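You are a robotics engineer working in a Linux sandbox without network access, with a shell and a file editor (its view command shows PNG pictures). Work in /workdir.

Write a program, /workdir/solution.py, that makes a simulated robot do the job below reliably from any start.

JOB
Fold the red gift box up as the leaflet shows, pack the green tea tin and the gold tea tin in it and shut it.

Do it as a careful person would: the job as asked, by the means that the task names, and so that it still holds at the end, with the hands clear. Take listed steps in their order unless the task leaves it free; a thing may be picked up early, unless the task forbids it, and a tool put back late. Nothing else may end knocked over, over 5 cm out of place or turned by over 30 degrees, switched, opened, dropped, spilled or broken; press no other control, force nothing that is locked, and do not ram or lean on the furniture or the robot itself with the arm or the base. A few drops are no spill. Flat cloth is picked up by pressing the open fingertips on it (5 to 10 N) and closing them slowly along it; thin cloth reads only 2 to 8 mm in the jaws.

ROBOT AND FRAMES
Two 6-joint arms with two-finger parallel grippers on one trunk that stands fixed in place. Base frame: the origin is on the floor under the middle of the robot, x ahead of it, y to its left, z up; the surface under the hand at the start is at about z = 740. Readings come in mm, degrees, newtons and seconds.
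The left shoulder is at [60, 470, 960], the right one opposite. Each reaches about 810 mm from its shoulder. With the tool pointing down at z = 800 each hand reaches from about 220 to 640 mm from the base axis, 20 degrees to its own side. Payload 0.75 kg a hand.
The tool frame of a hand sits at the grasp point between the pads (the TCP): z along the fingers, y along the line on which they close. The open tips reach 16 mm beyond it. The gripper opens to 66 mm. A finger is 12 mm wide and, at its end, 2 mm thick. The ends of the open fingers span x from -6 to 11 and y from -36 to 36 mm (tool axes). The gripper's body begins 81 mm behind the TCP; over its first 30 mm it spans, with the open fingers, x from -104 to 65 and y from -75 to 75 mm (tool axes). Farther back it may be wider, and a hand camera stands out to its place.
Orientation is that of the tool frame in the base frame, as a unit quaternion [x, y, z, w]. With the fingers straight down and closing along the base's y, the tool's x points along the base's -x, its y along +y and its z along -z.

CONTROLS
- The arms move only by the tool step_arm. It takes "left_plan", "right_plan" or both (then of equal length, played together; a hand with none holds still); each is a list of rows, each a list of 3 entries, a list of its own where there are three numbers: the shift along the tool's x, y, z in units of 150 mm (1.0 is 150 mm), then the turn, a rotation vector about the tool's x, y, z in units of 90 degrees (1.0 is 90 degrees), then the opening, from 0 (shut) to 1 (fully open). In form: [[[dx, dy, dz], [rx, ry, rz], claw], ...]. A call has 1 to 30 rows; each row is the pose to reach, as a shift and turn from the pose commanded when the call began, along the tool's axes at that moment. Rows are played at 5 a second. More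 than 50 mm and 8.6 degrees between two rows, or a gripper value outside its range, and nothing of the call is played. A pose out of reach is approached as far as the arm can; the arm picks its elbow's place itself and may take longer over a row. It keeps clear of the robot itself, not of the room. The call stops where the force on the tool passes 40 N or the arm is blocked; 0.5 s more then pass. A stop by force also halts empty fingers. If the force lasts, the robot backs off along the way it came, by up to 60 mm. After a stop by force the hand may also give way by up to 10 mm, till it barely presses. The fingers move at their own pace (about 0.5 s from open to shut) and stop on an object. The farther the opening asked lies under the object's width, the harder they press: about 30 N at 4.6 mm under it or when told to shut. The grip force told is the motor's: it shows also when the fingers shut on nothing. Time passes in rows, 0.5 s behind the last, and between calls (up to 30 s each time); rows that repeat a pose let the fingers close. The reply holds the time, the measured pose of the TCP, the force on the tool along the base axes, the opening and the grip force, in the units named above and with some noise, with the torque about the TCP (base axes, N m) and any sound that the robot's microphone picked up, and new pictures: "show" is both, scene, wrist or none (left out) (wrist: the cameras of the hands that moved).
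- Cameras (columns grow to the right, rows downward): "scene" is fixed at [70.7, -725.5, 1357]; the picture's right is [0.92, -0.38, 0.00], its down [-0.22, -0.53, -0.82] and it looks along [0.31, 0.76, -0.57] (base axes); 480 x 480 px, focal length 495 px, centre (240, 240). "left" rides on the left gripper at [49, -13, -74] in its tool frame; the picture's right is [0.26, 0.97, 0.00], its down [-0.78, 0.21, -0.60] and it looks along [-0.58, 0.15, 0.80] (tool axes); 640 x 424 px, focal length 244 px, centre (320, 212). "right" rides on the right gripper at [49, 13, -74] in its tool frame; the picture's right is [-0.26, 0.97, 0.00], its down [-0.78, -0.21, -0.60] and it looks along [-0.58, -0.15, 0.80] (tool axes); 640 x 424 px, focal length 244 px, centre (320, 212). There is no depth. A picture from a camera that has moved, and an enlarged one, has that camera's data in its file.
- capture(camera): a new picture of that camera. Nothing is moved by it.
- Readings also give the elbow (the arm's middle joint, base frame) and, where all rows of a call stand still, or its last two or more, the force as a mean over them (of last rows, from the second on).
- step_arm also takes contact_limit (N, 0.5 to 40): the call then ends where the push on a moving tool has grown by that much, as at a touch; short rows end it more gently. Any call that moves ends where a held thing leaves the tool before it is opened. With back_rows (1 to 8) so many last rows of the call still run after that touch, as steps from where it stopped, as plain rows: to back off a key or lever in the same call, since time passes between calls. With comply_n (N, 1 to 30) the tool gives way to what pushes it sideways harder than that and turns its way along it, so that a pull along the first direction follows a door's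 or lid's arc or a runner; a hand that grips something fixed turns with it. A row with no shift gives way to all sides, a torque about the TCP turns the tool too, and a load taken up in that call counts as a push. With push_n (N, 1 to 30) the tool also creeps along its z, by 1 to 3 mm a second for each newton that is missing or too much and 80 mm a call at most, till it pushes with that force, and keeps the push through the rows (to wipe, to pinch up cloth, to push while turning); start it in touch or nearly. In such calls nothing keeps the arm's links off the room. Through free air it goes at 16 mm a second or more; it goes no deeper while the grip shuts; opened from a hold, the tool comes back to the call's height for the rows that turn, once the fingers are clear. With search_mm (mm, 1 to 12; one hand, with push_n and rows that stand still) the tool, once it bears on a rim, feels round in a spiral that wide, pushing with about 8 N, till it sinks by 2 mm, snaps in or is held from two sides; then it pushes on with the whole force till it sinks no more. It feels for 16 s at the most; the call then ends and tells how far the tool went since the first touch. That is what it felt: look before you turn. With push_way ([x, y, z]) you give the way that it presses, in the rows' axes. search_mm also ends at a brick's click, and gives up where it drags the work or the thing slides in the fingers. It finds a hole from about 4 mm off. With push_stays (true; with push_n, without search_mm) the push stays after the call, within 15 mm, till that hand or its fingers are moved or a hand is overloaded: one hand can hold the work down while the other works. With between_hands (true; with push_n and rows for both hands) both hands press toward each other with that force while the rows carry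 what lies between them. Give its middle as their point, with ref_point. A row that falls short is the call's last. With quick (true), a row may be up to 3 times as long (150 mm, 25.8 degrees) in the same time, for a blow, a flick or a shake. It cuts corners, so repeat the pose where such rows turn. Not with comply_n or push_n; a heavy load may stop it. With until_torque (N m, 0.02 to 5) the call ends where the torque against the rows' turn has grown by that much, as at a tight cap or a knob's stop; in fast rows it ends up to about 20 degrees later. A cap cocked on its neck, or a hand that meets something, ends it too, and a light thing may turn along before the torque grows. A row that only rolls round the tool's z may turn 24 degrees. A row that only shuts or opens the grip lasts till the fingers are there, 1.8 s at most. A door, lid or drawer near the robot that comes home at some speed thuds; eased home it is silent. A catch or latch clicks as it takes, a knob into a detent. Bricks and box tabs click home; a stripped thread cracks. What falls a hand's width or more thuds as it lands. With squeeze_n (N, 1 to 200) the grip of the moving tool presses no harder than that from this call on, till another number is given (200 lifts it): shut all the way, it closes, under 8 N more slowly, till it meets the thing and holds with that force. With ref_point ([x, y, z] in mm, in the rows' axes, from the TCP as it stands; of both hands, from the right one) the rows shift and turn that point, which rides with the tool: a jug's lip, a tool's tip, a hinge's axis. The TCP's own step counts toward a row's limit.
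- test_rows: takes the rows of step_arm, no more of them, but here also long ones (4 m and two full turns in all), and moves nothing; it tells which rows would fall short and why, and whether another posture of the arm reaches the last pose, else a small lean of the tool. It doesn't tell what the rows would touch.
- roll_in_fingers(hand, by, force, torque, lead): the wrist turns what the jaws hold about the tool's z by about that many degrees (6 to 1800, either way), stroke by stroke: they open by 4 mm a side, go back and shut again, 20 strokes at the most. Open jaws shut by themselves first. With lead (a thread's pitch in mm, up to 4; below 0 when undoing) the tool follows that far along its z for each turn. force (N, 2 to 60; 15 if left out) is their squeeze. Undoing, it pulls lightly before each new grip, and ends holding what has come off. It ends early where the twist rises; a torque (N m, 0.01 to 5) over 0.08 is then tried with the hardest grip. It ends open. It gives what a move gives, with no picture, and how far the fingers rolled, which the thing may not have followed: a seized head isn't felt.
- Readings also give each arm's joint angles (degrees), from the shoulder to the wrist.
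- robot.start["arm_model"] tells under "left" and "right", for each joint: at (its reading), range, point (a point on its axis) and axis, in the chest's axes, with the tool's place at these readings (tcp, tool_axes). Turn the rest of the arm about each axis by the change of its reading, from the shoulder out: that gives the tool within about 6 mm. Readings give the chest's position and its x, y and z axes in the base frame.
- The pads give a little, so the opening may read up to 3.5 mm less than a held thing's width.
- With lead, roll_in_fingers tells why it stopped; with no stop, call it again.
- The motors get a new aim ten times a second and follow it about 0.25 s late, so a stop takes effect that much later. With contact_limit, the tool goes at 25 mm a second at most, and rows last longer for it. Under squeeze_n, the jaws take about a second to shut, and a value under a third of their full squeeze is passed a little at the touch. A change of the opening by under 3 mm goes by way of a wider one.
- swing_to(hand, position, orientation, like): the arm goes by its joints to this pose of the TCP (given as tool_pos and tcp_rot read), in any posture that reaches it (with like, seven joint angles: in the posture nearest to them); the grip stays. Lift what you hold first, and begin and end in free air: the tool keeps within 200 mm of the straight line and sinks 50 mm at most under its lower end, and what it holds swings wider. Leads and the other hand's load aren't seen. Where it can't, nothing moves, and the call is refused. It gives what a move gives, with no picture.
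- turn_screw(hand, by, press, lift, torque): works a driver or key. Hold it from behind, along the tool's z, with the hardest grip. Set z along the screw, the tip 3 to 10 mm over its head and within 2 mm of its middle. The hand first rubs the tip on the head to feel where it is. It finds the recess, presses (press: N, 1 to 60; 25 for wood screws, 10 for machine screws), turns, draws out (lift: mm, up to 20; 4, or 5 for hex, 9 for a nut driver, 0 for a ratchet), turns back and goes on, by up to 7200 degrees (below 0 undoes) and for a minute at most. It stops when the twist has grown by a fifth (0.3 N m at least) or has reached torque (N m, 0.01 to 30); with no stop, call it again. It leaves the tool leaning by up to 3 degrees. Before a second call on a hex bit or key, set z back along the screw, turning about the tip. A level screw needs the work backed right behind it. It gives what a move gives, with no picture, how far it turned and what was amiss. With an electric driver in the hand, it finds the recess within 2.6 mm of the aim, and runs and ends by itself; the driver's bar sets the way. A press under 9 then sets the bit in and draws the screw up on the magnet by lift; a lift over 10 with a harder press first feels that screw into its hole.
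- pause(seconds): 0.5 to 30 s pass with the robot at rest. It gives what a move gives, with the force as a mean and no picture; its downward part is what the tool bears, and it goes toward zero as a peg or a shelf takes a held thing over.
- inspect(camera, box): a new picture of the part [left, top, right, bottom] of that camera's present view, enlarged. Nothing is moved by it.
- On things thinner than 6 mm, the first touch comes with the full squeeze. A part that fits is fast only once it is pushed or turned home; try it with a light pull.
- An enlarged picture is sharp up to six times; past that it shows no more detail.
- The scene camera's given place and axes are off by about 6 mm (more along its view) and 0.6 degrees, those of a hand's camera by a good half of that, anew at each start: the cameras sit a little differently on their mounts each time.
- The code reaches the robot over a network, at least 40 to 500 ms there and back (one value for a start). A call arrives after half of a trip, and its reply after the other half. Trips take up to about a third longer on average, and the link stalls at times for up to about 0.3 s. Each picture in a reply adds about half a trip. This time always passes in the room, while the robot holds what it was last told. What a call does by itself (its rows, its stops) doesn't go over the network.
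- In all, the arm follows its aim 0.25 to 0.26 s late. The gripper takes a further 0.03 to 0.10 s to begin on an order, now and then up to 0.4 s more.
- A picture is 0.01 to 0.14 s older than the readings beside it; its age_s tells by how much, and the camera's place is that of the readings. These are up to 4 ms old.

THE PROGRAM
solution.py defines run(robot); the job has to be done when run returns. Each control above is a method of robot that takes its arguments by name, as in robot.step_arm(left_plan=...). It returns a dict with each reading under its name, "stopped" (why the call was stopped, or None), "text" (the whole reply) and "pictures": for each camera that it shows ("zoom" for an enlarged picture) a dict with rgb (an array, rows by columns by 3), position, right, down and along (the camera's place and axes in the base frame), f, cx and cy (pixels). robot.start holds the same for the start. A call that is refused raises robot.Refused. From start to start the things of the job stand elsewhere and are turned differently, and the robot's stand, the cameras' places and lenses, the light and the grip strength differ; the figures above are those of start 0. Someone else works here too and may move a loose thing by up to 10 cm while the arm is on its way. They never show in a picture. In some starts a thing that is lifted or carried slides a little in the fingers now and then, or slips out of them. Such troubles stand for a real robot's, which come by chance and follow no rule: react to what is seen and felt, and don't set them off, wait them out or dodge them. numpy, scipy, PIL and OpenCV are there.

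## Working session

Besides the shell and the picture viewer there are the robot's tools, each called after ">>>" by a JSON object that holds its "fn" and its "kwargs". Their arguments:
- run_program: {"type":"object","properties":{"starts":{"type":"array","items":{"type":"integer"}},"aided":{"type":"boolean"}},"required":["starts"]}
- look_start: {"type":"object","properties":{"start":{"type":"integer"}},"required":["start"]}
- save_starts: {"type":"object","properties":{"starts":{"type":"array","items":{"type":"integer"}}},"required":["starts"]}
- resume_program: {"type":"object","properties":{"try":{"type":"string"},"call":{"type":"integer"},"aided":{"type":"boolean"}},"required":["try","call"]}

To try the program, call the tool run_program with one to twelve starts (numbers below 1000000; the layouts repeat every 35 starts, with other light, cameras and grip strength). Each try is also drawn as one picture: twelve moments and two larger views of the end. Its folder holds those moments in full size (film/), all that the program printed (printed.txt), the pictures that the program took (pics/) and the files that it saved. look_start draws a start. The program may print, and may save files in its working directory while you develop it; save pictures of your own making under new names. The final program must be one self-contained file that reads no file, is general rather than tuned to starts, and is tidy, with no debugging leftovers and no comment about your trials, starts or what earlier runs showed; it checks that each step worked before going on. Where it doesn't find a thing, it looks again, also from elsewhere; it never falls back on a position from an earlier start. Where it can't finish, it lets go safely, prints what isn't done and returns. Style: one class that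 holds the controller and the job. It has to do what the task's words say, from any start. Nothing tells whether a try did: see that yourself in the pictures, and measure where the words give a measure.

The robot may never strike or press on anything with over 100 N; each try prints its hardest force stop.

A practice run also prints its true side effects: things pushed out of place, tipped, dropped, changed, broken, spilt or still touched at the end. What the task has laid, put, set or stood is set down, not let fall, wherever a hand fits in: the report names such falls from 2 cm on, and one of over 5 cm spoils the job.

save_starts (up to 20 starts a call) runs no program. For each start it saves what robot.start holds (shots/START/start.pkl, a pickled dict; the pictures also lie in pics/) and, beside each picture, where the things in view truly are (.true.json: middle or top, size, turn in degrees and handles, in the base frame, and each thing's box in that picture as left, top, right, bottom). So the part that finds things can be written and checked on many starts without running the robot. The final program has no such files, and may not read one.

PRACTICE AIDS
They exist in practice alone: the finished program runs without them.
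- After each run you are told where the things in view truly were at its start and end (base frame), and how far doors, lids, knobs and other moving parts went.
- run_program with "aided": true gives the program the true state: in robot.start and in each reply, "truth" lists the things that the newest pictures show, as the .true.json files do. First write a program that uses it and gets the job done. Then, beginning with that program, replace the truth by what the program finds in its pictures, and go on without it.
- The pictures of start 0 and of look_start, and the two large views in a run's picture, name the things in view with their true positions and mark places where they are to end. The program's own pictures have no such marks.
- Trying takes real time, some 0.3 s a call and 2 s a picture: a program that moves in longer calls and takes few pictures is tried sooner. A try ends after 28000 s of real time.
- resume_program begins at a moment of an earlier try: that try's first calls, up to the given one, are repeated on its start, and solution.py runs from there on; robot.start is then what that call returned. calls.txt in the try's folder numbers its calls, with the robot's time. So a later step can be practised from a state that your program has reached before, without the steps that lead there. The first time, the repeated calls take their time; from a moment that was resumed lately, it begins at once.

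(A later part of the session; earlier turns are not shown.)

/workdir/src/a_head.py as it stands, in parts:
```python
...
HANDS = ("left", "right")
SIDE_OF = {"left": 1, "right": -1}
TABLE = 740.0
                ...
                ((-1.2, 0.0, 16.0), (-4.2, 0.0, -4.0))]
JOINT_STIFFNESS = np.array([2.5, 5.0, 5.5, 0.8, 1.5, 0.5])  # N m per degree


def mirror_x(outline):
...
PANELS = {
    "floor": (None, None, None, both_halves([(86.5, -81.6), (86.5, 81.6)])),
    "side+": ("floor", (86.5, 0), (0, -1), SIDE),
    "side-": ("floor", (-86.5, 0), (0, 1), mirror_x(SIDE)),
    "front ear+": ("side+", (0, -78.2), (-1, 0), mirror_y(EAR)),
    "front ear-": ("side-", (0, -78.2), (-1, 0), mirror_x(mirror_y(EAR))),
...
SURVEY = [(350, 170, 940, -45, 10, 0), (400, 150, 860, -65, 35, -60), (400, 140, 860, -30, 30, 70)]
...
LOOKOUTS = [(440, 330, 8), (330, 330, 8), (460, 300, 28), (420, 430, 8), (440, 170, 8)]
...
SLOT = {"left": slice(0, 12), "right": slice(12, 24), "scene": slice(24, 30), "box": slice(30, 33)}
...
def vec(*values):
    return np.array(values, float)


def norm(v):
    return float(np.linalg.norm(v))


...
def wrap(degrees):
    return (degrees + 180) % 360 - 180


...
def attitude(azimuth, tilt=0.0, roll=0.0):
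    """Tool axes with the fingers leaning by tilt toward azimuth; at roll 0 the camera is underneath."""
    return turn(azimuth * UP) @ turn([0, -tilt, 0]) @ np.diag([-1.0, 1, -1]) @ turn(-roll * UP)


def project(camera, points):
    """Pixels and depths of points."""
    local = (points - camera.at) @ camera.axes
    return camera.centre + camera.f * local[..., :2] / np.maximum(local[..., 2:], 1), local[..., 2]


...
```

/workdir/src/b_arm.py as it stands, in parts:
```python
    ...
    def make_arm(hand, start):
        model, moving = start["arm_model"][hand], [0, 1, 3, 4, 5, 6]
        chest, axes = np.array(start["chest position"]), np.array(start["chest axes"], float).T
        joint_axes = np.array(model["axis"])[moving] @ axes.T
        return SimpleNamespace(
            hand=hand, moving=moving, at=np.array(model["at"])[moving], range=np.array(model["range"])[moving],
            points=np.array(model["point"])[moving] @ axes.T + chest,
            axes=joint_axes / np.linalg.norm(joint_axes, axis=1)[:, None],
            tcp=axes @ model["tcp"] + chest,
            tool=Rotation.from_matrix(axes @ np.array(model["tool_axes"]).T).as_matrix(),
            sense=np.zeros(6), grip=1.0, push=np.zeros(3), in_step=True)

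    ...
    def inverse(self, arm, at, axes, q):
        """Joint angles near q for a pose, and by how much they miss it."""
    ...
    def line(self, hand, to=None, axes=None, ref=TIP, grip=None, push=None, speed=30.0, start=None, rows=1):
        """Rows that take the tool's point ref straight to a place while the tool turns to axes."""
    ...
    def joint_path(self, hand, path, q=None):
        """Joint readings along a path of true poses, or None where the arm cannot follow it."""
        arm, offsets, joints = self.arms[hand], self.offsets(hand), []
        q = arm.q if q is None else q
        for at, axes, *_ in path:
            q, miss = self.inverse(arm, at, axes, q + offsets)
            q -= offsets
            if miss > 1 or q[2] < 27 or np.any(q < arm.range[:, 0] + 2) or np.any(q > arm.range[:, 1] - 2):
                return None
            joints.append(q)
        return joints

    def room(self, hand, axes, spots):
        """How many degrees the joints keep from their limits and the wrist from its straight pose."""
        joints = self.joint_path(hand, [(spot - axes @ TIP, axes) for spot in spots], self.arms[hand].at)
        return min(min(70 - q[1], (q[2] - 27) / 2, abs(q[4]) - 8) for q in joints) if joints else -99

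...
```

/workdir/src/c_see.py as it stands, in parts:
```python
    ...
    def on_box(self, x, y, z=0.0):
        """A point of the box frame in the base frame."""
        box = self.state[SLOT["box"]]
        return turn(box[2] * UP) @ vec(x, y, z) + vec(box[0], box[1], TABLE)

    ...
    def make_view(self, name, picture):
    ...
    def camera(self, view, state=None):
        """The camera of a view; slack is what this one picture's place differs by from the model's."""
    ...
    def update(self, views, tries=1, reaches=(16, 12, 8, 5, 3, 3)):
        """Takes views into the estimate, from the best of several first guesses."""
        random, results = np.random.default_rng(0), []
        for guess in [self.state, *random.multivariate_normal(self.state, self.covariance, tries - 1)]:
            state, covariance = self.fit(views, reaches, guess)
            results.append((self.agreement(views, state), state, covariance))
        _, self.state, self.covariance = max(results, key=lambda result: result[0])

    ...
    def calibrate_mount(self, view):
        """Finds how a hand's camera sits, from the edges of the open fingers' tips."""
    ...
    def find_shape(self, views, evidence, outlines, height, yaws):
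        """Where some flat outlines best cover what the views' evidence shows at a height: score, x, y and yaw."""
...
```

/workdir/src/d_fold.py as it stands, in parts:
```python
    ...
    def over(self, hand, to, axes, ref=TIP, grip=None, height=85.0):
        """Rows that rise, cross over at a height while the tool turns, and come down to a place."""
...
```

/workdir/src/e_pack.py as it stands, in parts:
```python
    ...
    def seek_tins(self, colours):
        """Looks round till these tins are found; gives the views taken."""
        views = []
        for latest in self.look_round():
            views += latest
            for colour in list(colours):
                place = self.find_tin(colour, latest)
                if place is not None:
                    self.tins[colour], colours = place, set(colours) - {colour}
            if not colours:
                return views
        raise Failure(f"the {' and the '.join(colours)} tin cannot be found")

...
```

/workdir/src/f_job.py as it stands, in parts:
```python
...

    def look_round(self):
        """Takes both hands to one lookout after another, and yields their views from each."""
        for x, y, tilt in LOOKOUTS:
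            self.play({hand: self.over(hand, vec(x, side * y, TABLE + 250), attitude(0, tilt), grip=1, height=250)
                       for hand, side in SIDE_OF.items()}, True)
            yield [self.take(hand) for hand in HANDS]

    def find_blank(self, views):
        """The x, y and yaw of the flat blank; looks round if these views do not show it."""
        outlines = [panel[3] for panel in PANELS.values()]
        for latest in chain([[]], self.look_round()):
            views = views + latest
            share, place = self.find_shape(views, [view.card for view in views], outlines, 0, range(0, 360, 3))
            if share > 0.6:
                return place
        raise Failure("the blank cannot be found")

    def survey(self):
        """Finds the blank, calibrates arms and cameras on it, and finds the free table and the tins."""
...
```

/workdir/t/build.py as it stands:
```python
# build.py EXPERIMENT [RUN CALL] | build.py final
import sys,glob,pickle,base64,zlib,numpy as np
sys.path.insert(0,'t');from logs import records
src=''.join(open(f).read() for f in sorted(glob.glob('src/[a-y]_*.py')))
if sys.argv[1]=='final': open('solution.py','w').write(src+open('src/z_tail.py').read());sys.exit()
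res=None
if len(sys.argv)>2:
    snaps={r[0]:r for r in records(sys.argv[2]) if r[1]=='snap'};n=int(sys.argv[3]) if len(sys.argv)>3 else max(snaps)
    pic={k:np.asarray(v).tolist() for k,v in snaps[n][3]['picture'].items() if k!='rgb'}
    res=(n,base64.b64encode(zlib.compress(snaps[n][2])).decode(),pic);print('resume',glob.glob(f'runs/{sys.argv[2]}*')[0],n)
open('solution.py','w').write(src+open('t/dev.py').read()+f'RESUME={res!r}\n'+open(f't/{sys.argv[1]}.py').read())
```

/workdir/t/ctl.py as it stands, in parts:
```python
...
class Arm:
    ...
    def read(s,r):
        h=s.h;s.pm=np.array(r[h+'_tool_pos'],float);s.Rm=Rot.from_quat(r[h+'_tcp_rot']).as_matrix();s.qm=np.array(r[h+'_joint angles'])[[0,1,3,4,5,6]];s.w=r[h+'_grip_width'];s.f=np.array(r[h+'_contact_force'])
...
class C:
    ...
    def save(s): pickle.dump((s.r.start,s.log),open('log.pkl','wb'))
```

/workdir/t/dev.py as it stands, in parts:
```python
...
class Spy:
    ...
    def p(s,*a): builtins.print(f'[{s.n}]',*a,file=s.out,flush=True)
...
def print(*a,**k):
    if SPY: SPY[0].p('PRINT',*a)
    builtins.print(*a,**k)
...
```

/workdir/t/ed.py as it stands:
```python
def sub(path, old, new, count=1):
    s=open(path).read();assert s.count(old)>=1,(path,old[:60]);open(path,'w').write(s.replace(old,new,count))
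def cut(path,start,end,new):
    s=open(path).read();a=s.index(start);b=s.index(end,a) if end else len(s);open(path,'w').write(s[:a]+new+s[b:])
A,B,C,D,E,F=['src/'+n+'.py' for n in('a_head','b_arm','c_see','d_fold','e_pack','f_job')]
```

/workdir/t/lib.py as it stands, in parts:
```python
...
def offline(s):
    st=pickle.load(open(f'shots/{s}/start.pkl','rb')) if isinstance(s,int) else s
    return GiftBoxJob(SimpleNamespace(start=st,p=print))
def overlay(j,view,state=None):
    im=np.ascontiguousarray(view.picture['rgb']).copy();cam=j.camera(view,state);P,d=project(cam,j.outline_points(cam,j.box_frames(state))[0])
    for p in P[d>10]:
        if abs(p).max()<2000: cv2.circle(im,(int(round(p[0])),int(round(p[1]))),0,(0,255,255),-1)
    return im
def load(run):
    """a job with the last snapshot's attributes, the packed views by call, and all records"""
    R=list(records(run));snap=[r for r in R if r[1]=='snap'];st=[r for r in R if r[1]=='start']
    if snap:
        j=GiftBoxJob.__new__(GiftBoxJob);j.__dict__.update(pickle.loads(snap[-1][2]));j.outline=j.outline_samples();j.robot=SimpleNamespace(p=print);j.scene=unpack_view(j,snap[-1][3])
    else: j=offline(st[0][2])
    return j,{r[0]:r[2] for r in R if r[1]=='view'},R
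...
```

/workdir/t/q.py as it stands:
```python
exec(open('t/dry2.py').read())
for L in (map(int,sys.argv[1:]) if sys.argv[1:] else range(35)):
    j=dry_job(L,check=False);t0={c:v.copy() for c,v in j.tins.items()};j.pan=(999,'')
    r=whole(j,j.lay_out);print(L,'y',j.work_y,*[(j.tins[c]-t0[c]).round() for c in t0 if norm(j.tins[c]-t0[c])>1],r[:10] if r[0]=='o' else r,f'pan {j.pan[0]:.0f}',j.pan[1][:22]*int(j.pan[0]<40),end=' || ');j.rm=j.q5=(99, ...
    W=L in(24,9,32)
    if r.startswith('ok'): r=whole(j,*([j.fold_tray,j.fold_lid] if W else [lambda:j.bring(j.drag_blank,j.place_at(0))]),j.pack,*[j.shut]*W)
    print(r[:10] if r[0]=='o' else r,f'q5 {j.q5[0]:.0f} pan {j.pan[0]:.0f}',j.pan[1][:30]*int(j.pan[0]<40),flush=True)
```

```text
truly, at the start (base frame, mm): red gift box middle [512.0, 201.0, 741.0], turned 178.0 degrees; green tea tin middle [434.0, 468.0, 750.0], turned 15.0 degrees; gold tea tin middle [358.0, -303.0, 750.0], turned 85.0 degrees; red gift box right lid wing middle [402.0, -10.0, 741.0], turned to 0.0 degrees (shut 90.0, open 0.0); red gift box right back ear middle [395.0, 97.0, 741.0], turned to 0.0 degrees (shut 90.0, open 0.0); red gift box lid middle [505.0, -10.0, 741.0], turned to 0.0 degrees (shut 90.0, open 0.0); red gift box lid flap middle [502.0, -109.0, 741.0], turned to 0.0 degrees (shut 90.0, open 0.0); red gift box right front ear middle [402.0, 312.0, 741.0], turned to -0.0 degrees (shut 90.0, open 0.0); red gift box back wall middle [508.0, 93.0, 741.0], turned to -0.0 degrees (shut 90.0, open 0.0); red gift box right side middle [398.0, 204.0, 741.0], turned to -0.0 degrees (shut 90.0, open 0.0); red gift box inner wall middle [517.0, 368.0, 741.0], turned to -0.0 degrees (shut 90.0, open 0.0); red gift box wall top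 middle [516.0, 339.0, 741.0], turned to -0.0 degrees (shut 90.0, open 0.0); red gift box front wall middle [515.0, 309.0, 741.0], turned to -0.0 degrees (shut 90.0, open 0.0); red gift box left lid wing middle [607.0, -17.0, 741.0], turned to 0.0 degrees (shut 90.0, open 0.0); red gift box left back ear middle [621.0, 90.0, 741.0], turned to 0.0 degrees (shut 90.0, open 0.0); red gift box left front ear middle [628.0, 305.0, 741.0], turned to -0.0 degrees (shut 90.0, open 0.0)
truly, at the end (base frame, mm): red gift box middle [512.0, 201.0, 741.0], turned 178.0 degrees; green tea tin middle [434.0, 468.0, 750.0], turned 15.0 degrees; gold tea tin middle [358.0, -303.0, 750.0], turned 85.0 degrees; red gift box right lid wing middle [402.0, -10.0, 741.0], turned to 0.0 degrees (shut 90.0, open 0.0); red gift box right back ear middle [395.0, 97.0, 741.0], turned to 0.0 degrees (shut 90.0, open 0.0); red gift box lid middle [505.0, -10.0, 741.0], turned to 0.0 degrees (shut 90.0, open 0.0); red gift box lid flap middle [502.0, -109.0, 741.0], turned to 0.0 degrees (shut 90.0, open 0.0); red gift box right front ear middle [402.0, 312.0, 741.0], turned to -0.0 degrees (shut 90.0, open 0.0); red gift box back wall middle [508.0, 93.0, 741.0], turned to -0.0 degrees (shut 90.0, open 0.0); red gift box right side middle [398.0, 204.0, 741.0], turned to -0.0 degrees (shut 90.0, open 0.0); red gift box inner wall middle [517.0, 368.0, 741.0], turned to -0.0 degrees (shut 90.0, open 0.0); red gift box wall top middle [516.0, 339.0, 741.0], turned to -0.0 degrees (shut 90.0, open 0.0); red gift box front wall middle [515.0, 309.0, 741.0], turned to -0.0 degrees (shut 90.0, open 0.0); red gift box left lid wing middle [607.0, -17.0, 741.0], turned to 0.0 degrees (shut 90.0,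 open 0.0); red gift box left back ear middle [621.0, 90.0, 741.0], turned to 0.0 degrees (shut 90.0, open 0.0); red gift box left front ear middle [628.0, 305.0, 741.0], turned to -0.0 degrees (shut 90.0, open 0.0)
truly, parts that move: red gift box right lid wing turns from 90 (shut) to 0 (open) degrees: 0 at the start, 0 to 0 on the way, 0 at the end; red gift box right back ear turns from 90 (shut) to 0 (open) degrees: 0 at the start, 0 to 0 on the way, 0 at the end; red gift box lid turns from 90 (shut) to 0 (open) degrees: 0 at the start, 0 to 0 on the way, 0 at the end; red gift box lid flap turns from 90 (shut) to 0 (open) degrees: 0 at the start, 0 to 0 on the way, 0 at the end; red gift box right front ear turns from 90 (shut) to 0 (open) degrees: -0 at the start, -0 to -0 on the way, -0 at the end; red gift box back wall turns from 90 (shut) to 0 (open) degrees: -0 at the start, -0 to -0 on the way, -0 at the end; red gift box right side turns from 90 (shut) to 0 (open) degrees: -0 at the start, -0 to -0 on the way, -0 at the end; red gift box inner wall turns from 90 (shut) to 0 (open) degrees: -0 at the start, -0 to -0 on the way, -0 at the end
Giving up: the right arm does not reach. Not done: find the blank and the tins, lay the blank out, fold the tray, fold the lid, pack the tins, shut the box.

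start 167: the program ran to its end; ended at 793 s after 304 calls; force stops 0; side effects: none; picture: runs/069_start167/film.png
truly, at the start (base frame, mm): red gift box middle [472.0, -23.0, 741.0], turned 14.0 degrees; green tea tin middle [356.0, 381.0, 750.0], turned 62.0 degrees; red gift box inside top [471.0, -21.0, 743.0], turned 14.0 degrees; gold tea tin middle [441.0, -339.0, 750.0], turned 176.0 degrees; red gift box left front ear middle [388.0, -154.0, 741.0], turned to -0.0 degrees (shut 90.0, open 0.0); red gift box left side middle [362.0, -50.0, 741.0], turned to -0.0 degrees (shut 90.0, open 0.0); red gift box left lid wing middle [321.0, 161.0, 741.0], turned to 0.0 degrees (shut 90.0, open 0.0); red gift box front wall middle [498.0, -128.0, 741.0], turned to -0.0 degrees (shut 90.0, open 0.0); red gift box wall top middle [505.0, -157.0, 741.0], turned to -0.0 degrees (shut 90.0, open 0.0); red gift box left back ear middle [336.0, 54.0, 741.0], turned to 0.0 degrees (shut 90.0, open 0.0); red gift box inner wall middle [512.0, -186.0, 741.0], turned to -0.0 degrees (shut 90.0, open 0.0); red gift box lid middle [421.0, 182.0, 741.0], turned to 0.0 degrees (shut 90.0, open 0.0); red gift box back wall middle [446.0, 82.0, 741.0], turned to -0.0 degrees (shut 90.0, open 0.0); red gift box lid flap middle [398.0, 278.0, 741.0], turned to 0.0 degrees (shut 90.0, open 0.0); red gift box right lid wing middle [520.0, 210.0, 741.0], turned to 0.0 degrees (shut 90.0, open 0.0); red gift box right front ear middle [607.0, -100.0, 741.0], turned to -0.0 degrees (shut 90.0, open 0.0)
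truly, at the end (base frame, mm): red gift box middle [405.0, 11.0, 741.0], turned 1.0 degrees; red gift box wall top middle [406.0, -68.0, 795.0], turned to 82.3 degrees (shut 90.0, open 0.0); red gift box front wall middle [406.0, -71.0, 768.0], turned to 89.5 degrees (shut 90.0, open 0.0); red gift box inner wall middle [406.0, -64.0, 769.0], turned to 97.2 degrees (shut 90.0, open 0.0); red gift box lid flap middle [406.0, -59.0, 766.0], turned to 84.7 degrees (shut 90.0, open 0.0); red gift box lid middle [405.0, 18.0, 791.0], turned to 94.7 degrees (shut 90.0, open 0.0); red gift box left lid wing middle [325.0, 14.0, 771.0], turned to 97.9 degrees (shut 90.0, open 0.0); red gift box left side middle [318.0, 9.0, 768.0], turned to 89.7 degrees (shut 90.0, open 0.0); red gift box right side middle [491.0, 13.0, 768.0], turned to 90.1 degrees (shut 90.0, open 0.0); red gift box back wall middle [403.0, 93.0, 768.0], turned to 87.8 degrees (shut 90.0, open 0.0); red gift box left back ear middle [346.0, 88.0, 768.0], turned to 89.5 degrees (shut 90.0, open 0.0); dotted back panel middle [470.0, -520.0, 812.0], turned 0.0 degrees; gift box leaflet middle [740.0, 81.0, 873.0], turned -80.0 degrees
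truly, parts that move: red gift box left front ear turns from 90 (shut) to 0 (open) degrees: -0 at the start, -41.8 to 163.3 on the way, 89.6 at the end; red gift box left side turns from 90 (shut) to 0 (open) degrees: -0 at the start, -0 to 150.1 on the way, 89.7 at the end; red gift box left lid wing turns from 90 (shut) to 0 (open) degrees: 0 at the start, 0 to 172 on the way, 97.9 at the end; red gift box front wall turns from 90 (shut) to 0 (open) degrees: -0 at the start, -0 to 90.5 on the way, 89.5 at the end; red gift box wall top turns from 90 (shut) to 0 (open) degrees: -0 at the start, -0 to 97.9 on the way, 82.3 at the end; red gift box left back ear turns from 90 (shut) to 0 (open) degrees: 0 at the start, -41.8 to 167.5 on the way, 89.5 at the end; red gift box inner wall turns from 90 (shut) to 0 (open) degrees: -0 at the start, -0 to 99.6 on the way, 97.2 at the end; red gift box lid turns from 90 (shut) to 0 (open) degrees: 0 at the start, -0.2 to 94.7 on the way, 94.7 at the end
The box is folded, packed and shut.

start 170: the program ran to its end; ended at 877 s after 301 calls; force stops 0; side effects: none; picture: runs/069_start170/film.png
truly, at the start (base frame, mm): red gift box middle [463.0, 29.0, 741.0], turned -171.0 degrees; green tea tin middle [425.0, 360.0, 750.0], turned 16.0 degrees; red gift box inside top [463.0, 27.0, 743.0], turned -171.0 degrees; gold tea tin middle [427.0, -331.0, 750.0], turned -119.0 degrees; red gift box inner wall middle [437.0, 194.0, 741.0], turned to -0.0 degrees (shut 90.0, open 0.0); red gift box wall top middle [442.0, 165.0, 741.0], turned to -0.0 degrees (shut 90.0, open 0.0); red gift box right front ear middle [335.0, 117.0, 741.0], turned to -0.0 degrees (shut 90.0, open 0.0); red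 gift box front wall middle [446.0, 136.0, 741.0], turned to -0.0 degrees (shut 90.0, open 0.0); red gift box right back ear middle [368.0, -95.0, 741.0], turned to 0.0 degrees (shut 90.0, open 0.0); red gift box right lid wing middle [395.0, -199.0, 741.0], turned to 0.0 degrees (shut 90.0, open 0.0); red gift box right side middle [351.0, 11.0, 741.0], turned to -0.0 degrees (shut 90.0, open 0.0); red gift box left front ear middle [558.0, 153.0, 741.0], turned to -0.0 degrees (shut 90.0, open 0.0); red gift box back wall middle [480.0, -78.0, 741.0], turned to -0.0 degrees (shut 90.0, open 0.0); red gift box lid middle [496.0, -180.0, 741.0], turned to 0.0 degrees (shut 90.0, open 0.0); red gift box left side middle [575.0, 46.0, 741.0], turned to -0.0 degrees (shut 90.0, open 0.0); red gift box lid flap middle [511.0, -277.0, 741.0], turned to 0.0 degrees (shut 90.0, open 0.0)
truly, at the end (base frame, mm): red gift box middle [403.0, -1.0, 741.0], turned 179.0 degrees; red gift box wall top middle [404.0, 77.0, 795.0], turned to 81.0 degrees (shut 90.0, open 0.0); red gift box front wall middle [404.0, 81.0, 768.0], turned to 89.5 degrees (shut 90.0, open 0.0); red gift box inner wall middle [404.0, 74.0, 769.0], turned to 98.1 degrees (shut 90.0, open 0.0); red gift box lid flap middle [404.0, 69.0, 766.0], turned to 85.1 degrees (shut 90.0, open 0.0); red gift box lid middle [403.0, -8.0, 791.0], turned to 94.7 degrees (shut 90.0, open 0.0); red gift box right lid wing middle [324.0, -4.0, 771.0], turned to 98.4 degrees (shut 90.0, open 0.0); red gift box right side middle [316.0, 1.0, 768.0], turned to 89.7 degrees (shut 90.0, open 0.0); red gift box left lid wing middle [481.0, -7.0, 771.0], turned to 100.1 degrees (shut 90.0, open 0.0); red gift box left side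 middle [489.0, -3.0, 768.0], turned to 91.0 degrees (shut 90.0, open 0.0); red gift box back wall middle [401.0, -84.0, 768.0], turned to 87.8 degrees (shut 90.0, open 0.0); dotted back panel middle [520.0, -520.0, 812.0], turned 0.0 degrees; red gift box right back ear middle [344.0, -78.0, 768.0], turned to 89.5 degrees (shut 90.0, open 0.0); orange ticket middle [465.0, -590.0, 766.0], turned -90.0 degrees; purple ticket middle [545.0, -590.0, 766.0], turned -90.0 degrees
truly, parts that move: red gift box inner wall turns from 90 (shut) to 0 (open) degrees: -0 at the start, -0 to 107.6 on the way, 98.1 at the end; red gift box wall top turns from 90 (shut) to 0 (open) degrees: -0 at the start, -0 to 97.2 on the way, 81 at the end; red gift box right front ear turns from 90 (shut) to 0 (open) degrees: -0 at the start, -54.6 to 161 on the way, 89.6 at the end; red gift box front wall turns from 90 (shut) to 0 (open) degrees: -0 at the start, -0 to 90.5 on the way, 89.5 at the end; red gift box right back ear turns from 90 (shut) to 0 (open) degrees: 0 at the start, -54.6 to 160.6 on the way, 89.5 at the end; red gift box right lid wing turns from 90 (shut) to 0 (open) degrees: 0 at the start, 0 to 172 on the way, 98.4 at the end; red gift box right side turns from 90 (shut) to 0 (open) degrees: -0 at the start, -0 to 153.6 on the way, 89.7 at the end; red gift box left front ear turns from 90 (shut) to 0 (open) degrees: -0 at the start, -52 to 161.6 on the way, 89.6 at the end
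The box is folded, packed and shut.

start 174: the program ran to its end; ended at 840 s after 299 calls; force stops 0; side effects: none; picture: runs/069_start174/film.png
truly, at the start (base frame, mm): red gift box middle [410.0, 104.0, 741.0], turned 179.0 degrees; green tea tin middle [371.0, 437.0, 750.0], turned 113.0 degrees; red gift box inside top [410.0, 102.0, 743.0], turned 179.0 degrees; gold tea tin middle [421.0, -312.0, 750.0], turned 40.0 degrees; red gift box right lid wing middle [303.0, -109.0, 741.0], turned to 0.0 degrees (shut 90.0, open 0.0); red gift box lid middle [405.0, -107.0, 741.0], turned to 0.0 degrees (shut 90.0, open 0.0); red gift box right back ear middle [295.0, -1.0, 741.0], turned to 0.0 degrees (shut 90.0, open 0.0); red gift box back wall middle [408.0, -4.0, 741.0], turned to -0.0 degrees (shut 90.0, open 0.0); red gift box lid flap middle [403.0, -206.0, 741.0], turned to 0.0 degrees (shut 90.0, open 0.0); red gift box left lid wing middle [508.0, -113.0, 741.0], turned to 0.0 degrees (shut 90.0, open 0.0); red gift box right front ear middle [299.0, 214.0, 741.0], turned to -0.0 degrees (shut 90.0, open 0.0); red gift box front wall middle [412.0, 212.0, 741.0], turned to -0.0 degrees (shut 90.0, open 0.0); red gift box wall top middle [413.0, 242.0, 741.0], turned to -0.0 degrees (shut 90.0, open 0.0); red gift box left back ear middle [521.0, -6.0, 741.0], turned to 0.0 degrees (shut 90.0, open 0.0); red gift box inner wall middle [413.0, 271.0, 741.0], turned to -0.0 degrees (shut 90.0, open 0.0); red gift box right side middle [297.0, 106.0, 741.0], turned to -0.0 degrees (shut 90.0, open 0.0)
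truly, at the end (base frame, mm): red gift box inside top [401.0, 2.0, 743.0], turned -180.0 degrees; red gift box wall top middle [401.0, 82.0, 795.0], turned to 80.5 degrees (shut 90.0, open 0.0); red gift box front wall middle [401.0, 86.0, 768.0], turned to 89.6 degrees (shut 90.0, open 0.0); red gift box inner wall middle [401.0, 79.0, 769.0], turned to 98.7 degrees (shut 90.0, open 0.0); red gift box lid flap middle [401.0, 74.0, 766.0], turned to 85.1 degrees (shut 90.0, open 0.0); dotted back panel middle [420.0, -470.0, 812.0], turned 0.0 degrees; red gift box lid middle [401.0, -3.0, 791.0], turned to 94.7 degrees (shut 90.0, open 0.0); red gift box right lid wing middle [322.0, -1.0, 771.0], turned to 98.4 degrees (shut 90.0, open 0.0); red gift box left lid wing middle [480.0, 0.0, 771.0], turned to 99.2 degrees (shut 90.0, open 0.0); red gift box right side middle [315.0, 4.0, 768.0], turned to 90.4 degrees (shut 90.0, open 0.0); red gift box left side middle [487.0, 4.0, 768.0], turned to 90.8 degrees (shut 90.0, open 0.0); red gift box back wall middle [401.0, -79.0, 768.0], turned to 87.8 degrees (shut 90.0, open 0.0); red gift box right back ear middle [344.0, -75.0, 768.0], turned to 89.5 degrees (shut 90.0, open 0.0); gift box leaflet middle [671.0, 147.0, 873.0], turned -87.0 degrees; orange ticket middle [365.0, -540.0, 766.0], turned -90.0 degrees; purple ticket middle [445.0, -540.0, 766.0], turned -90.0 degrees
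truly, parts that move: red gift box right lid wing turns from 90 (shut) to 0 (open) degrees: 0 at the start, 0 to 172 on the way, 98.4 at the end; red gift box lid turns from 90 (shut) to 0 (open) degrees: 0 at the start, -0.2 to 94.7 on the way, 94.7 at the end; red gift box right back ear turns from 90 (shut) to 0 (open) degrees: 0 at the start, -58.9 to 160.6 on the way, 89.5 at the end; red gift box back wall turns from 90 (shut) to 0 (open) degrees: -0 at the start, -0.3 to 90.5 on the way, 87.8 at the end; red gift box lid flap turns from 90 (shut) to 0 (open) degrees: 0 at the start, 0 to 119.2 on the way, 85.1 at the end; red gift box left lid wing turns from 90 (shut) to 0 (open) degrees: 0 at the start, 0 to 172 on the way, 99.2 at the end; red gift box right front ear turns from 90 (shut) to 0 (open) degrees: -0 at the start, -54.2 to 160.4 on the way, 89.6 at the end; red gift box front wall turns from 90 (shut) to 0 (open) degrees: -0 at the start, -0.1 to 90.5 on the way, 89.6 at the end
The box is folded, packed and shut.
```

>>> {"fn": "save_starts", "kwargs": {"starts": [164]}}

```text
shots/164: start.pkl, pics/000_scene.true.json, pics/000_right.true.json, pics/000_left.true.json
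```

```bash
cd /workdir && cat > t/first.py <<'E'
exec(open('t/lib.py').read())
for s in map(int,sys.argv[1:]):
    j=offline(s);st=j.robot.start
    print(s,[ (st[h+'_tool_pos'],st[h+'_joint angles']) for h in HANDS])
    views=[j.scene]+[j.make_view(h,st['pictures'][h]) for h in HANDS]
    print([j.calibrate_mount(v) for v in views[1:]])
    print(j.find_shape(views,[v.card for v in views],[q[3] for q in PANELS.values()],0,range(0,360,3)))
    j.state[SLOT['box']]=j.find_blank(views);j.update(views[:1]);middle=j.on_box(0,65)[1]/2;print(j.state[SLOT['box']],middle,j.arms['right'].range.tolist())
    for x,y,z,az,tilt,roll in SURVEY:
        for hand,side in SIDE_OF.items():
            arm=j.arms[hand];q=arm.q;bad=[]
            for k,(at,axes,*_) in enumerate(j.line(hand,vec(x,side*y+middle,z),attitude(side*az,tilt,side*roll))):
                q,m=j.inverse(arm,at,axes,q)
                if m>1 or q[2]<27 or np.any(q<arm.range[:,0]+2) or np.any(q>arm.range[:,1]-2): bad.append((k,q.round(),round(m,1)))
            print(hand,q.round(),bad[:1],bad[-1:]);arm.q=q
E
python3 t/first.py 164 24
```

```text
164 [([370.5, 368.7, 1036.3], [18.0, -5.7, 0.0, 101.1, 0.1, 85.1, 18.0]), ([353.5, -9.7, 988.3], [57.5, 45.1, 0.0, 33.6, 0.0, 102.2, 57.3])]
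[True, True]
(np.float32(0.5553007), array([528., 236., 180.]))Traceback (most recent call last):
  File "/workdir/t/first.py", line 8, in <module>
    j.state[SLOT['box']]=j.find_blank(views);j.update(views[:1]);middle=j.on_box(0,65)[1]/2;print(j.state[SLOT['box']],middle,j.arms['right'].range.tolist())
                         ~~~~~~~~~~~~^^^^^^^
  File "<string>", line 1305, in find_blank
  File "<string>", line 1298, in look_round
  File "<string>", line 322, in play
Failure: the right arm does not reach
```

```bash
cd /workdir && cat > t/first2.py <<'E'
exec(open('t/lib.py').read())
from PIL import Image
s=int(sys.argv[1]);j=offline(s);st=j.robot.start
views=[j.scene]+[j.make_view(h,st['pictures'][h]) for h in HANDS]
[j.calibrate_mount(v) for v in views[1:]]
for v in views: print(v.name,j.find_shape([v],[v.card],[q[3] for q in PANELS.values()],0,range(0,360,3)))
j.state[SLOT['box']]=j.find_shape(views,[v.card for v in views],[q[3] for q in PANELS.values()],0,range(0,360,3))[1]
top=np.hstack([cv2.resize(overlay(j,v),(int(v.rgb.shape[1]*330/v.rgb.shape[0]),330)) for v in views])
bot=np.hstack([cv2.resize(np.dstack([(v.card*127+128).astype('u1')]*3),(int(v.rgb.shape[1]*330/v.rgb.shape[0]),330)) for v in views])
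Image.fromarray(np.vstack([top,bot])).save('t/m.png')
E
python3 t/first2.py 164
```

```text
scene (np.float32(0.48038816), array([546., 242., 177.]))
left (np.float32(0.595444), array([522., 194., 177.]))
right (np.float32(0.53860086), array([510., 212., 174.]))
```

View /workdir/t/m.png

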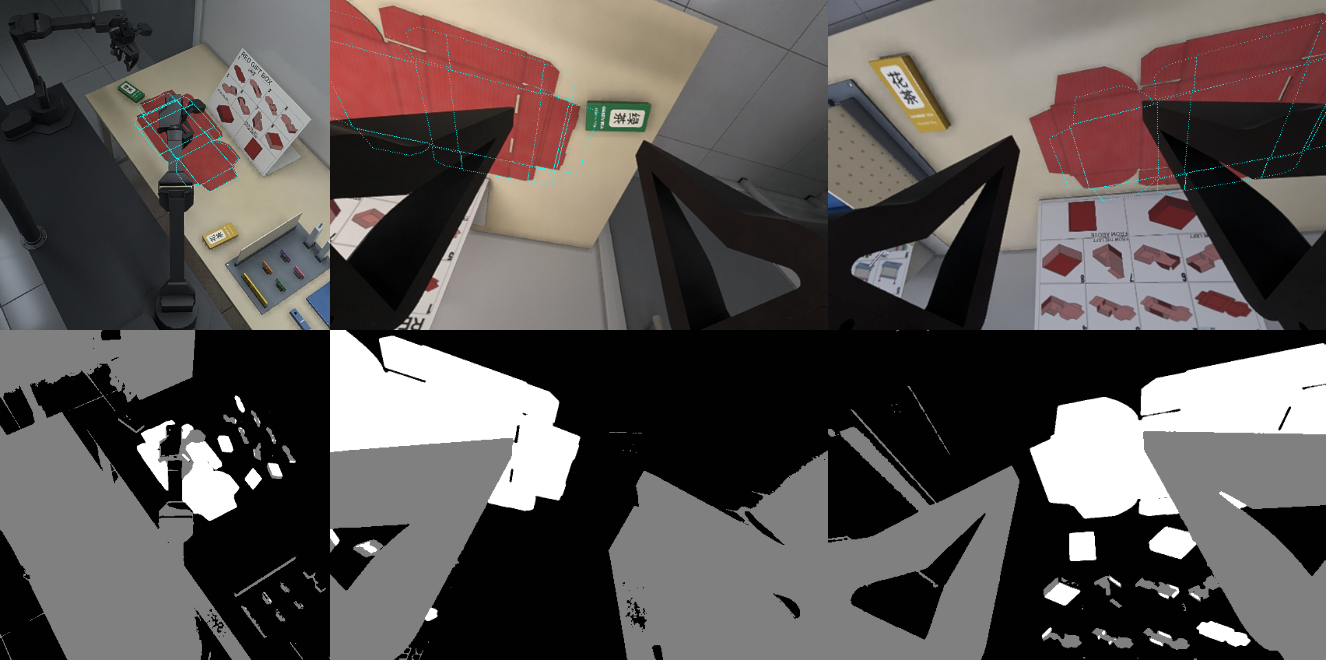

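```bash
cd /workdir && cat > t/first3.py <<'E'
exec(open('t/lib.py').read())
import os
S=sorted(int(d) for d in os.listdir('shots') if d.isdigit());Q={h:[] for h in HANDS};fails=[]
for s in S:
    j=offline(s)
    for hand,side in SIDE_OF.items():
        arm=j.arms[hand];Q[hand].append(np.r_[arm.q,arm.read_pose[0]])
        x,y,tilt=LOOKOUTS[0];p=j.over(hand,vec(x,side*y,TABLE+250),attitude(0,tilt),grip=1,height=250)
        if not j.joint_path(hand,p):
            k=next(k for k in range(len(p)) if not j.joint_path(hand,p[:k+1]));fails.append((s,hand,k,j.inverse(arm,*p[k][:2],arm.q)[0].round()))
    if s in(24,164): print(s,[Q[h][-1].round() for h in HANDS])
for h in HANDS: print(h,np.min(Q[h],0),np.max(Q[h],0))
print(fails,j.arms['right'].range.tolist())
E
python3 t/first3.py
```

```text
24 [array([  28.,  -10.,  109.,   -0.,   81.,   28.,  325.,  329., 1018.]), array([  63.,   37.,   38.,    0.,  106.,   63.,  290.,  -10., 1043.])]
164 [array([  18.,   -6.,  101.,    0.,   85.,   18.,  370.,  369., 1036.]), array([ 57.,  45.,  34.,   0., 102.,  57., 354., -10., 988.])]
left [ 12.3 -10.1  53.9  -0.1  74.7  12.1 312.1  57.6 967.3] [  55.    31.6  109.3    0.2   96.    54.9  470.8  404.  1074.6]
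right [ -36.8    2.8   17.1   -0.1   76.5  -36.9  270.1 -687.7  947.2] [  63.8   45.9   98.2    0.2  117.7   63.6  380.4   -1.9 1074.6]
[(15, 'right', 0, array([ 64.,  46.,  17.,   0., 118.,  64.])), (164, 'right', 2, array([ 57.,  48.,  25.,   0., 108.,  57.]))] [[-175.0, 175.0], [-104.0, 70.0], [2.0, 178.0], [-175.0, 175.0], [-105.0, 126.0], [-175.0, 175.0]]
```

>>> {"fn": "save_starts", "kwargs": {"starts": [1000,1001,1002,1003,1004,1005,1006,1007,1008,1009,1010,1011,1012,1013,1014,1015,1016,1017,1018,1019]}}

```text
shots/1000: start.pkl, pics/000_scene.true.json, pics/000_right.true.json, pics/000_left.true.json
shots/1001: start.pkl, pics/000_scene.true.json, pics/000_right.true.json, pics/000_left.true.json
shots/1002: start.pkl, pics/000_scene.true.json, pics/000_right.true.json, pics/000_left.true.json
shots/1003: start.pkl, pics/000_scene.true.json, pics/000_right.true.json, pics/000_left.true.json
shots/1004: start.pkl, pics/000_scene.true.json, pics/000_right.true.json, pics/000_left.true.json
shots/1005: start.pkl, pics/000_scene.true.json, pics/000_right.true.json, pics/000_left.true.json
shots/1006: start.pkl, pics/000_scene.true.json, pics/000_right.true.json, pics/000_left.true.json
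shots/1007: start.pkl, pics/000_scene.true.json, pics/000_right.true.json, pics/000_left.true.json
shots/1008: start.pkl, pics/000_scene.true.json, pics/000_right.true.json, pics/000_left.true.json
shots/1009: start.pkl, pics/000_scene.true.json, pics/000_right.true.json, pics/000_left.true.json
shots/1010: start.pkl, pics/000_scene.true.json, pics/000_right.true.json, pics/000_left.true.json
shots/1011: start.pkl, pics/000_scene.true.json, pics/000_right.true.json, pics/000_left.true.json
shots/1012: start.pkl, pics/000_scene.true.json, pics/000_right.true.json, pics/000_left.true.json
shots/1013: start.pkl, pics/000_scene.true.json, pics/000_right.true.json, pics/000_left.true.json
shots/1014: start.pkl, pics/000_scene.true.json, pics/000_right.true.json, pics/000_left.true.json
shots/1015: start.pkl, pics/000_scene.true.json, pics/000_right.true.json, pics/000_left.true.json
shots/1016: start.pkl, pics/000_scene.true.json, pics/000_right.true.json, pics/000_left.true.json
shots/1017: start.pkl, pics/000_scene.true.json, pics/000_right.true.json, pics/000_left.true.json
shots/1018: start.pkl, pics/000_scene.true.json, pics/000_right.true.json, pics/000_left.true.json
shots/1019: start.pkl, pics/000_scene.true.json, pics/000_right.true.json, pics/000_left.true.json
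```

>>> {"fn": "save_starts", "kwargs": {"starts": [1020,1021,1022,1023,1024,1025,1026,1027,1028,1029,1030,1031,1032,1033,1034,1039,1074,1047,1082,1053]}}

```text
shots/1020: start.pkl, pics/000_scene.true.json, pics/000_right.true.json, pics/000_left.true.json
shots/1021: start.pkl, pics/000_scene.true.json, pics/000_right.true.json, pics/000_left.true.json
shots/1022: start.pkl, pics/000_scene.true.json, pics/000_right.true.json, pics/000_left.true.json
shots/1023: start.pkl, pics/000_scene.true.json, pics/000_right.true.json, pics/000_left.true.json
shots/1024: start.pkl, pics/000_scene.true.json, pics/000_right.true.json, pics/000_left.true.json
shots/1025: start.pkl, pics/000_scene.true.json, pics/000_right.true.json, pics/000_left.true.json
shots/1026: start.pkl, pics/000_scene.true.json, pics/000_right.true.json, pics/000_left.true.json
shots/1027: start.pkl, pics/000_scene.true.json, pics/000_right.true.json, pics/000_left.true.json
shots/1028: start.pkl, pics/000_scene.true.json, pics/000_right.true.json, pics/000_left.true.json
shots/1029: start.pkl, pics/000_scene.true.json, pics/000_right.true.json, pics/000_left.true.json
shots/1030: start.pkl, pics/000_scene.true.json, pics/000_right.true.json, pics/000_left.true.json
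shots/1031: start.pkl, pics/000_scene.true.json, pics/000_right.true.json, pics/000_left.true.json
shots/1032: start.pkl, pics/000_scene.true.json, pics/000_right.true.json, pics/000_left.true.json
shots/1033: start.pkl, pics/000_scene.true.json, pics/000_right.true.json, pics/000_left.true.json
shots/1034: start.pkl, pics/000_scene.true.json, pics/000_right.true.json, pics/000_left.true.json
shots/1039: start.pkl, pics/000_scene.true.json, pics/000_right.true.json, pics/000_left.true.json
shots/1074: start.pkl, pics/000_scene.true.json, pics/000_right.true.json, pics/000_left.true.json
shots/1047: start.pkl, pics/000_scene.true.json, pics/000_right.true.json, pics/000_left.true.json
shots/1082: start.pkl, pics/000_scene.true.json, pics/000_right.true.json, pics/000_left.true.json
shots/1053: start.pkl, pics/000_scene.true.json, pics/000_right.true.json, pics/000_left.true.json
```

```bash
cd /workdir && cat > t/p70.py <<'E'
exec(open('t/ed.py').read())
sub(B,'''        q = arm.q if q is None else q
''','''        q = arm.q if q is None else q
        lowest = np.minimum(np.maximum(arm.range[:, 0] + 2, [-180, -180, 27, -180, -180, -180]), q - 1)
        highest = np.maximum(arm.range[:, 1] - 2, q + 1)
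''')
sub(B,"if miss > 1 or q[2] < 27 or np.any(q < arm.range[:, 0] + 2) or np.any(q > arm.range[:, 1] - 2):","if miss > 1 or np.any(q < lowest) or np.any(q > highest):")
sub(F,'''    def look_round(self):
        """Takes both hands to one lookout after another, and yields their views from each."""''','''    def look_round(self, height):
        """Takes both hands to one lookout after another, no lower than a height, and yields their views from each."""''')
sub(F,"attitude(0, tilt), grip=1, height=250)","attitude(0, tilt), grip=1, height=height)")
sub(F,"self.look_round())","self.look_round(0))")
sub(E,"self.look_round():","self.look_round(250):")
E
python3 t/p70.py; awk 'length>120' src/*.py; cat > t/first4.py <<'E'
exec(open('t/lib.py').read())
import os
S=sorted(int(d) for d in os.listdir('shots') if d.isdigit());R=[];qmin=[]
for s in S:
    j=offline(s);st=j.robot.start
    T={x['name']:x for f in glob.glob(f'shots/{s%35}/pics/*.true.json') for x in (lambda d:d if isinstance(d,list) else d.get('things',d.get('truth')))(json.load(open(f)))}
    b=T['red gift box'];tr=vec(*b['centre'][:2],b['yaw'])
    views=[j.scene]+[j.make_view(h,st['pictures'][h]) for h in HANDS];m=[j.calibrate_mount(v) for v in views[1:]]
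    sh,p=j.find_shape(views,[v.card for v in views],[q[3] for q in PANELS.values()],0,range(0,360,3))
    j.state[SLOT['box']]=p;j.update(views[:1]);e=j.state[SLOT['box']]-tr;e[2]=wrap(e[2]);middle=j.on_box(0,65)[1]/2;bad=''
    for hand,side in SIDE_OF.items():
        x,y,tilt=LOOKOUTS[0]
        if not j.joint_path(hand,j.over(hand,vec(x,side*y,TABLE+250),attitude(0,tilt),grip=1,height=0)): bad+=' look'+hand
        x,y,z,az,tilt,roll=SURVEY[0]
        if not j.joint_path(hand,j.line(hand,vec(x,side*y+middle,z),attitude(side*az,tilt,side*roll))): bad+=' survey'+hand
    qmin.append(min(a.q[2] for a in j.arms.values()));R.append((round(norm(e[:2])),s,round(float(sh),2),e.round().tolist(),all(m),bad))
print(len(R),'elbow',np.sort(qmin)[:6]);print(*sorted(R)[::-1][:9],sep='\n');print('low share',sorted((r[2],r[1]) for r in R)[:6]);print('bad',[r for r in R if r[5] or not r[4] or abs(r[3][2])>4])
E
python3 t/first4.py
```

```text
76 elbow [17.1 30.8 33.6 38.1 39.  42.1]
(20, 1011, 0.95, [-18.0, -8.0, -1.0], True, '')
(17, 18, 0.88, [-14.0, 10.0, 1.0], True, '')
(16, 1003, 0.84, [13.0, -9.0, -0.0], True, '')
(16, 1000, 0.8, [-14.0, -9.0, 0.0], True, '')
(16, 29, 0.82, [0.0, -16.0, -0.0], True, '')
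(16, 23, 0.89, [-14.0, -8.0, 1.0], True, '')
(16, 11, 0.91, [-2.0, -16.0, -0.0], True, '')
(15, 1025, 0.94, [-11.0, 10.0, -0.0], True, '')
(15, 1022, 0.91, [-14.0, 7.0, 0.0], True, '')
low share [(0.53, 1082), (0.56, 164), (0.63, 1047), (0.66, 1024), (0.66, 1028), (0.7, 1018)]
bad []
```

```bash
cd /workdir && cat > t/first2.py <<'E'
exec(open('t/lib.py').read())
from PIL import Image
rows=[]
for s in map(int,sys.argv[1:]):
    j=offline(s);st=j.robot.start
    for k in (s,s%35):
        T={x['name']:x for f in glob.glob(f'shots/{k}/pics/*.true.json') for x in (lambda d:d if isinstance(d,list) else d.get('things',d.get('truth')))(json.load(open(f)))}
        print(k,T['red gift box']['centre'],T['red gift box']['yaw'])
    views=[j.scene]+[j.make_view(h,st['pictures'][h]) for h in HANDS]
    [j.calibrate_mount(v) for v in views[1:]]
    sh,j.state[SLOT['box']]=j.find_shape(views,[v.card for v in views],[q[3] for q in PANELS.values()],0,range(0,360,3));print(sh,j.state[SLOT['box']])
    a=overlay(j,views[0]);j.update(views[:1]);print(j.state[SLOT['box']]);b=overlay(j,views[0])
    c=project(j.camera(views[0]),j.on_box(0,65))[0].astype(int)
    rows+=[cv2.resize(i[max(c[1]-110,0):c[1]+110,c[0]-110:c[0]+110],(330,330),interpolation=cv2.INTER_CUBIC) for i in (a,b)]
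Image.fromarray(np.hstack(rows)).save('t/m.png')
E
python3 t/first2.py 164 1082
```

```text
164 [512.0, 201.0, 741.0] 178.0
24 [512.0, 201.0, 741.0] 178.0
0.5553007 [528. 236. 180.]
[522.1 209.8 177.9]
1082 [318.0, -75.0, 741.0] 143.0
32 [318.0, -75.0, 741.0] 143.0
0.5344383 [312. -58. 141.]
[306.6 -69.5 143.5]
```

View /workdir/t/m.png

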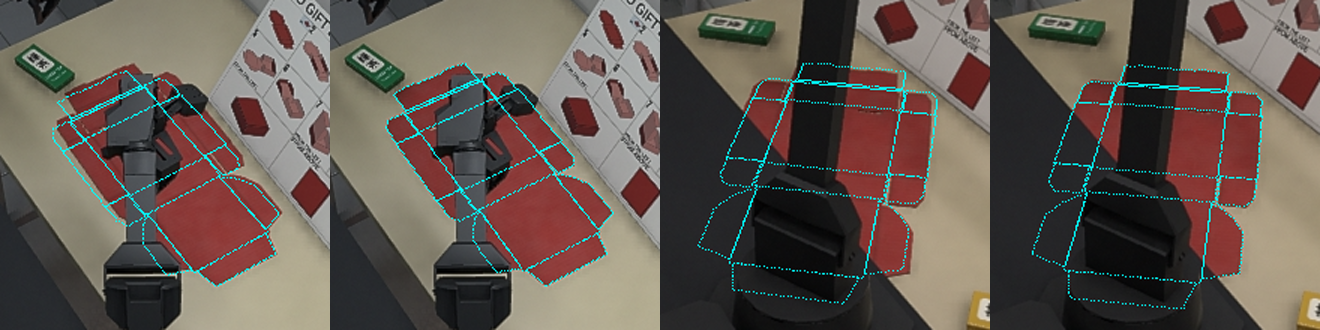

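```bash
cd /workdir && cat > t/p71.py <<'E'
exec(open('t/ed.py').read())
sub(B,'''        lowest = np.minimum(np.maximum(arm.range[:, 0] + 2, [-180, -180, 27, -180, -180, -180]), q - 1)
        highest = np.maximum(arm.range[:, 1] - 2, q + 1)
''','''        lowest, highest = np.minimum(arm.range[:, 0], q - 1), np.maximum(arm.range[:, 1], q + 1)
''')
sub(B,'''        return SimpleNamespace(
            hand=hand, moving=moving, at=np.array(model["at"])[moving], range=np.array(model["range"])[moving],''','''        usable = np.array(model["range"])[moving] + [2, -2]
        usable[2, 0] = LEAST_ELBOW
        return SimpleNamespace(
            hand=hand, moving=moving, at=np.array(model["at"])[moving], range=usable,''')
sub(B,"(q[2] - 27) / 2","(q[2] - LEAST_ELBOW) / 2")
sub(A,"  # N m per degree\n","  # N m per degree\nLEAST_ELBOW = 27.0\n")
sub(F,"if share > 0.6:","if share > 0.4:")
E
python3 t/p71.py; awk 'length>120' src/*.py; grep -n "arm.hand\|\.hand\b" src/*.py; cat > t/x43.py <<'E'
def experiment(j):
    shape=j.find_shape;calls=[]
    def blind(*a,**k):
        calls.append(1);share,place=shape(*a,**k)
        if len(calls)<5: j.robot.p('share',share,place)
        return (0 if len(calls)<3 else share),place
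    j.find_shape=blind;j.survey();del j.find_shape;j.robot.p(j.tins)
E
python3 t/build.py x43; python3 t/q.py 9 24 | cut -c1-200
```

```text
src/a_head.py:187:        self.arms = {hand: self.make_arm(hand, robot.start) for hand in HANDS}
src/b_arm.py:5:    def make_arm(hand, start):
9 y 0 [ 0.  0. 25.] ok room 19 pan 86  || ok room 7  q5 17 pan 47 
24 y 40 [220.   0.   5.] ok room 9  pan 15 rail pick_tin<clear_ti || ok room 8  q5 19 pan 2 rail close_in<draw_tin<pick_ti
```

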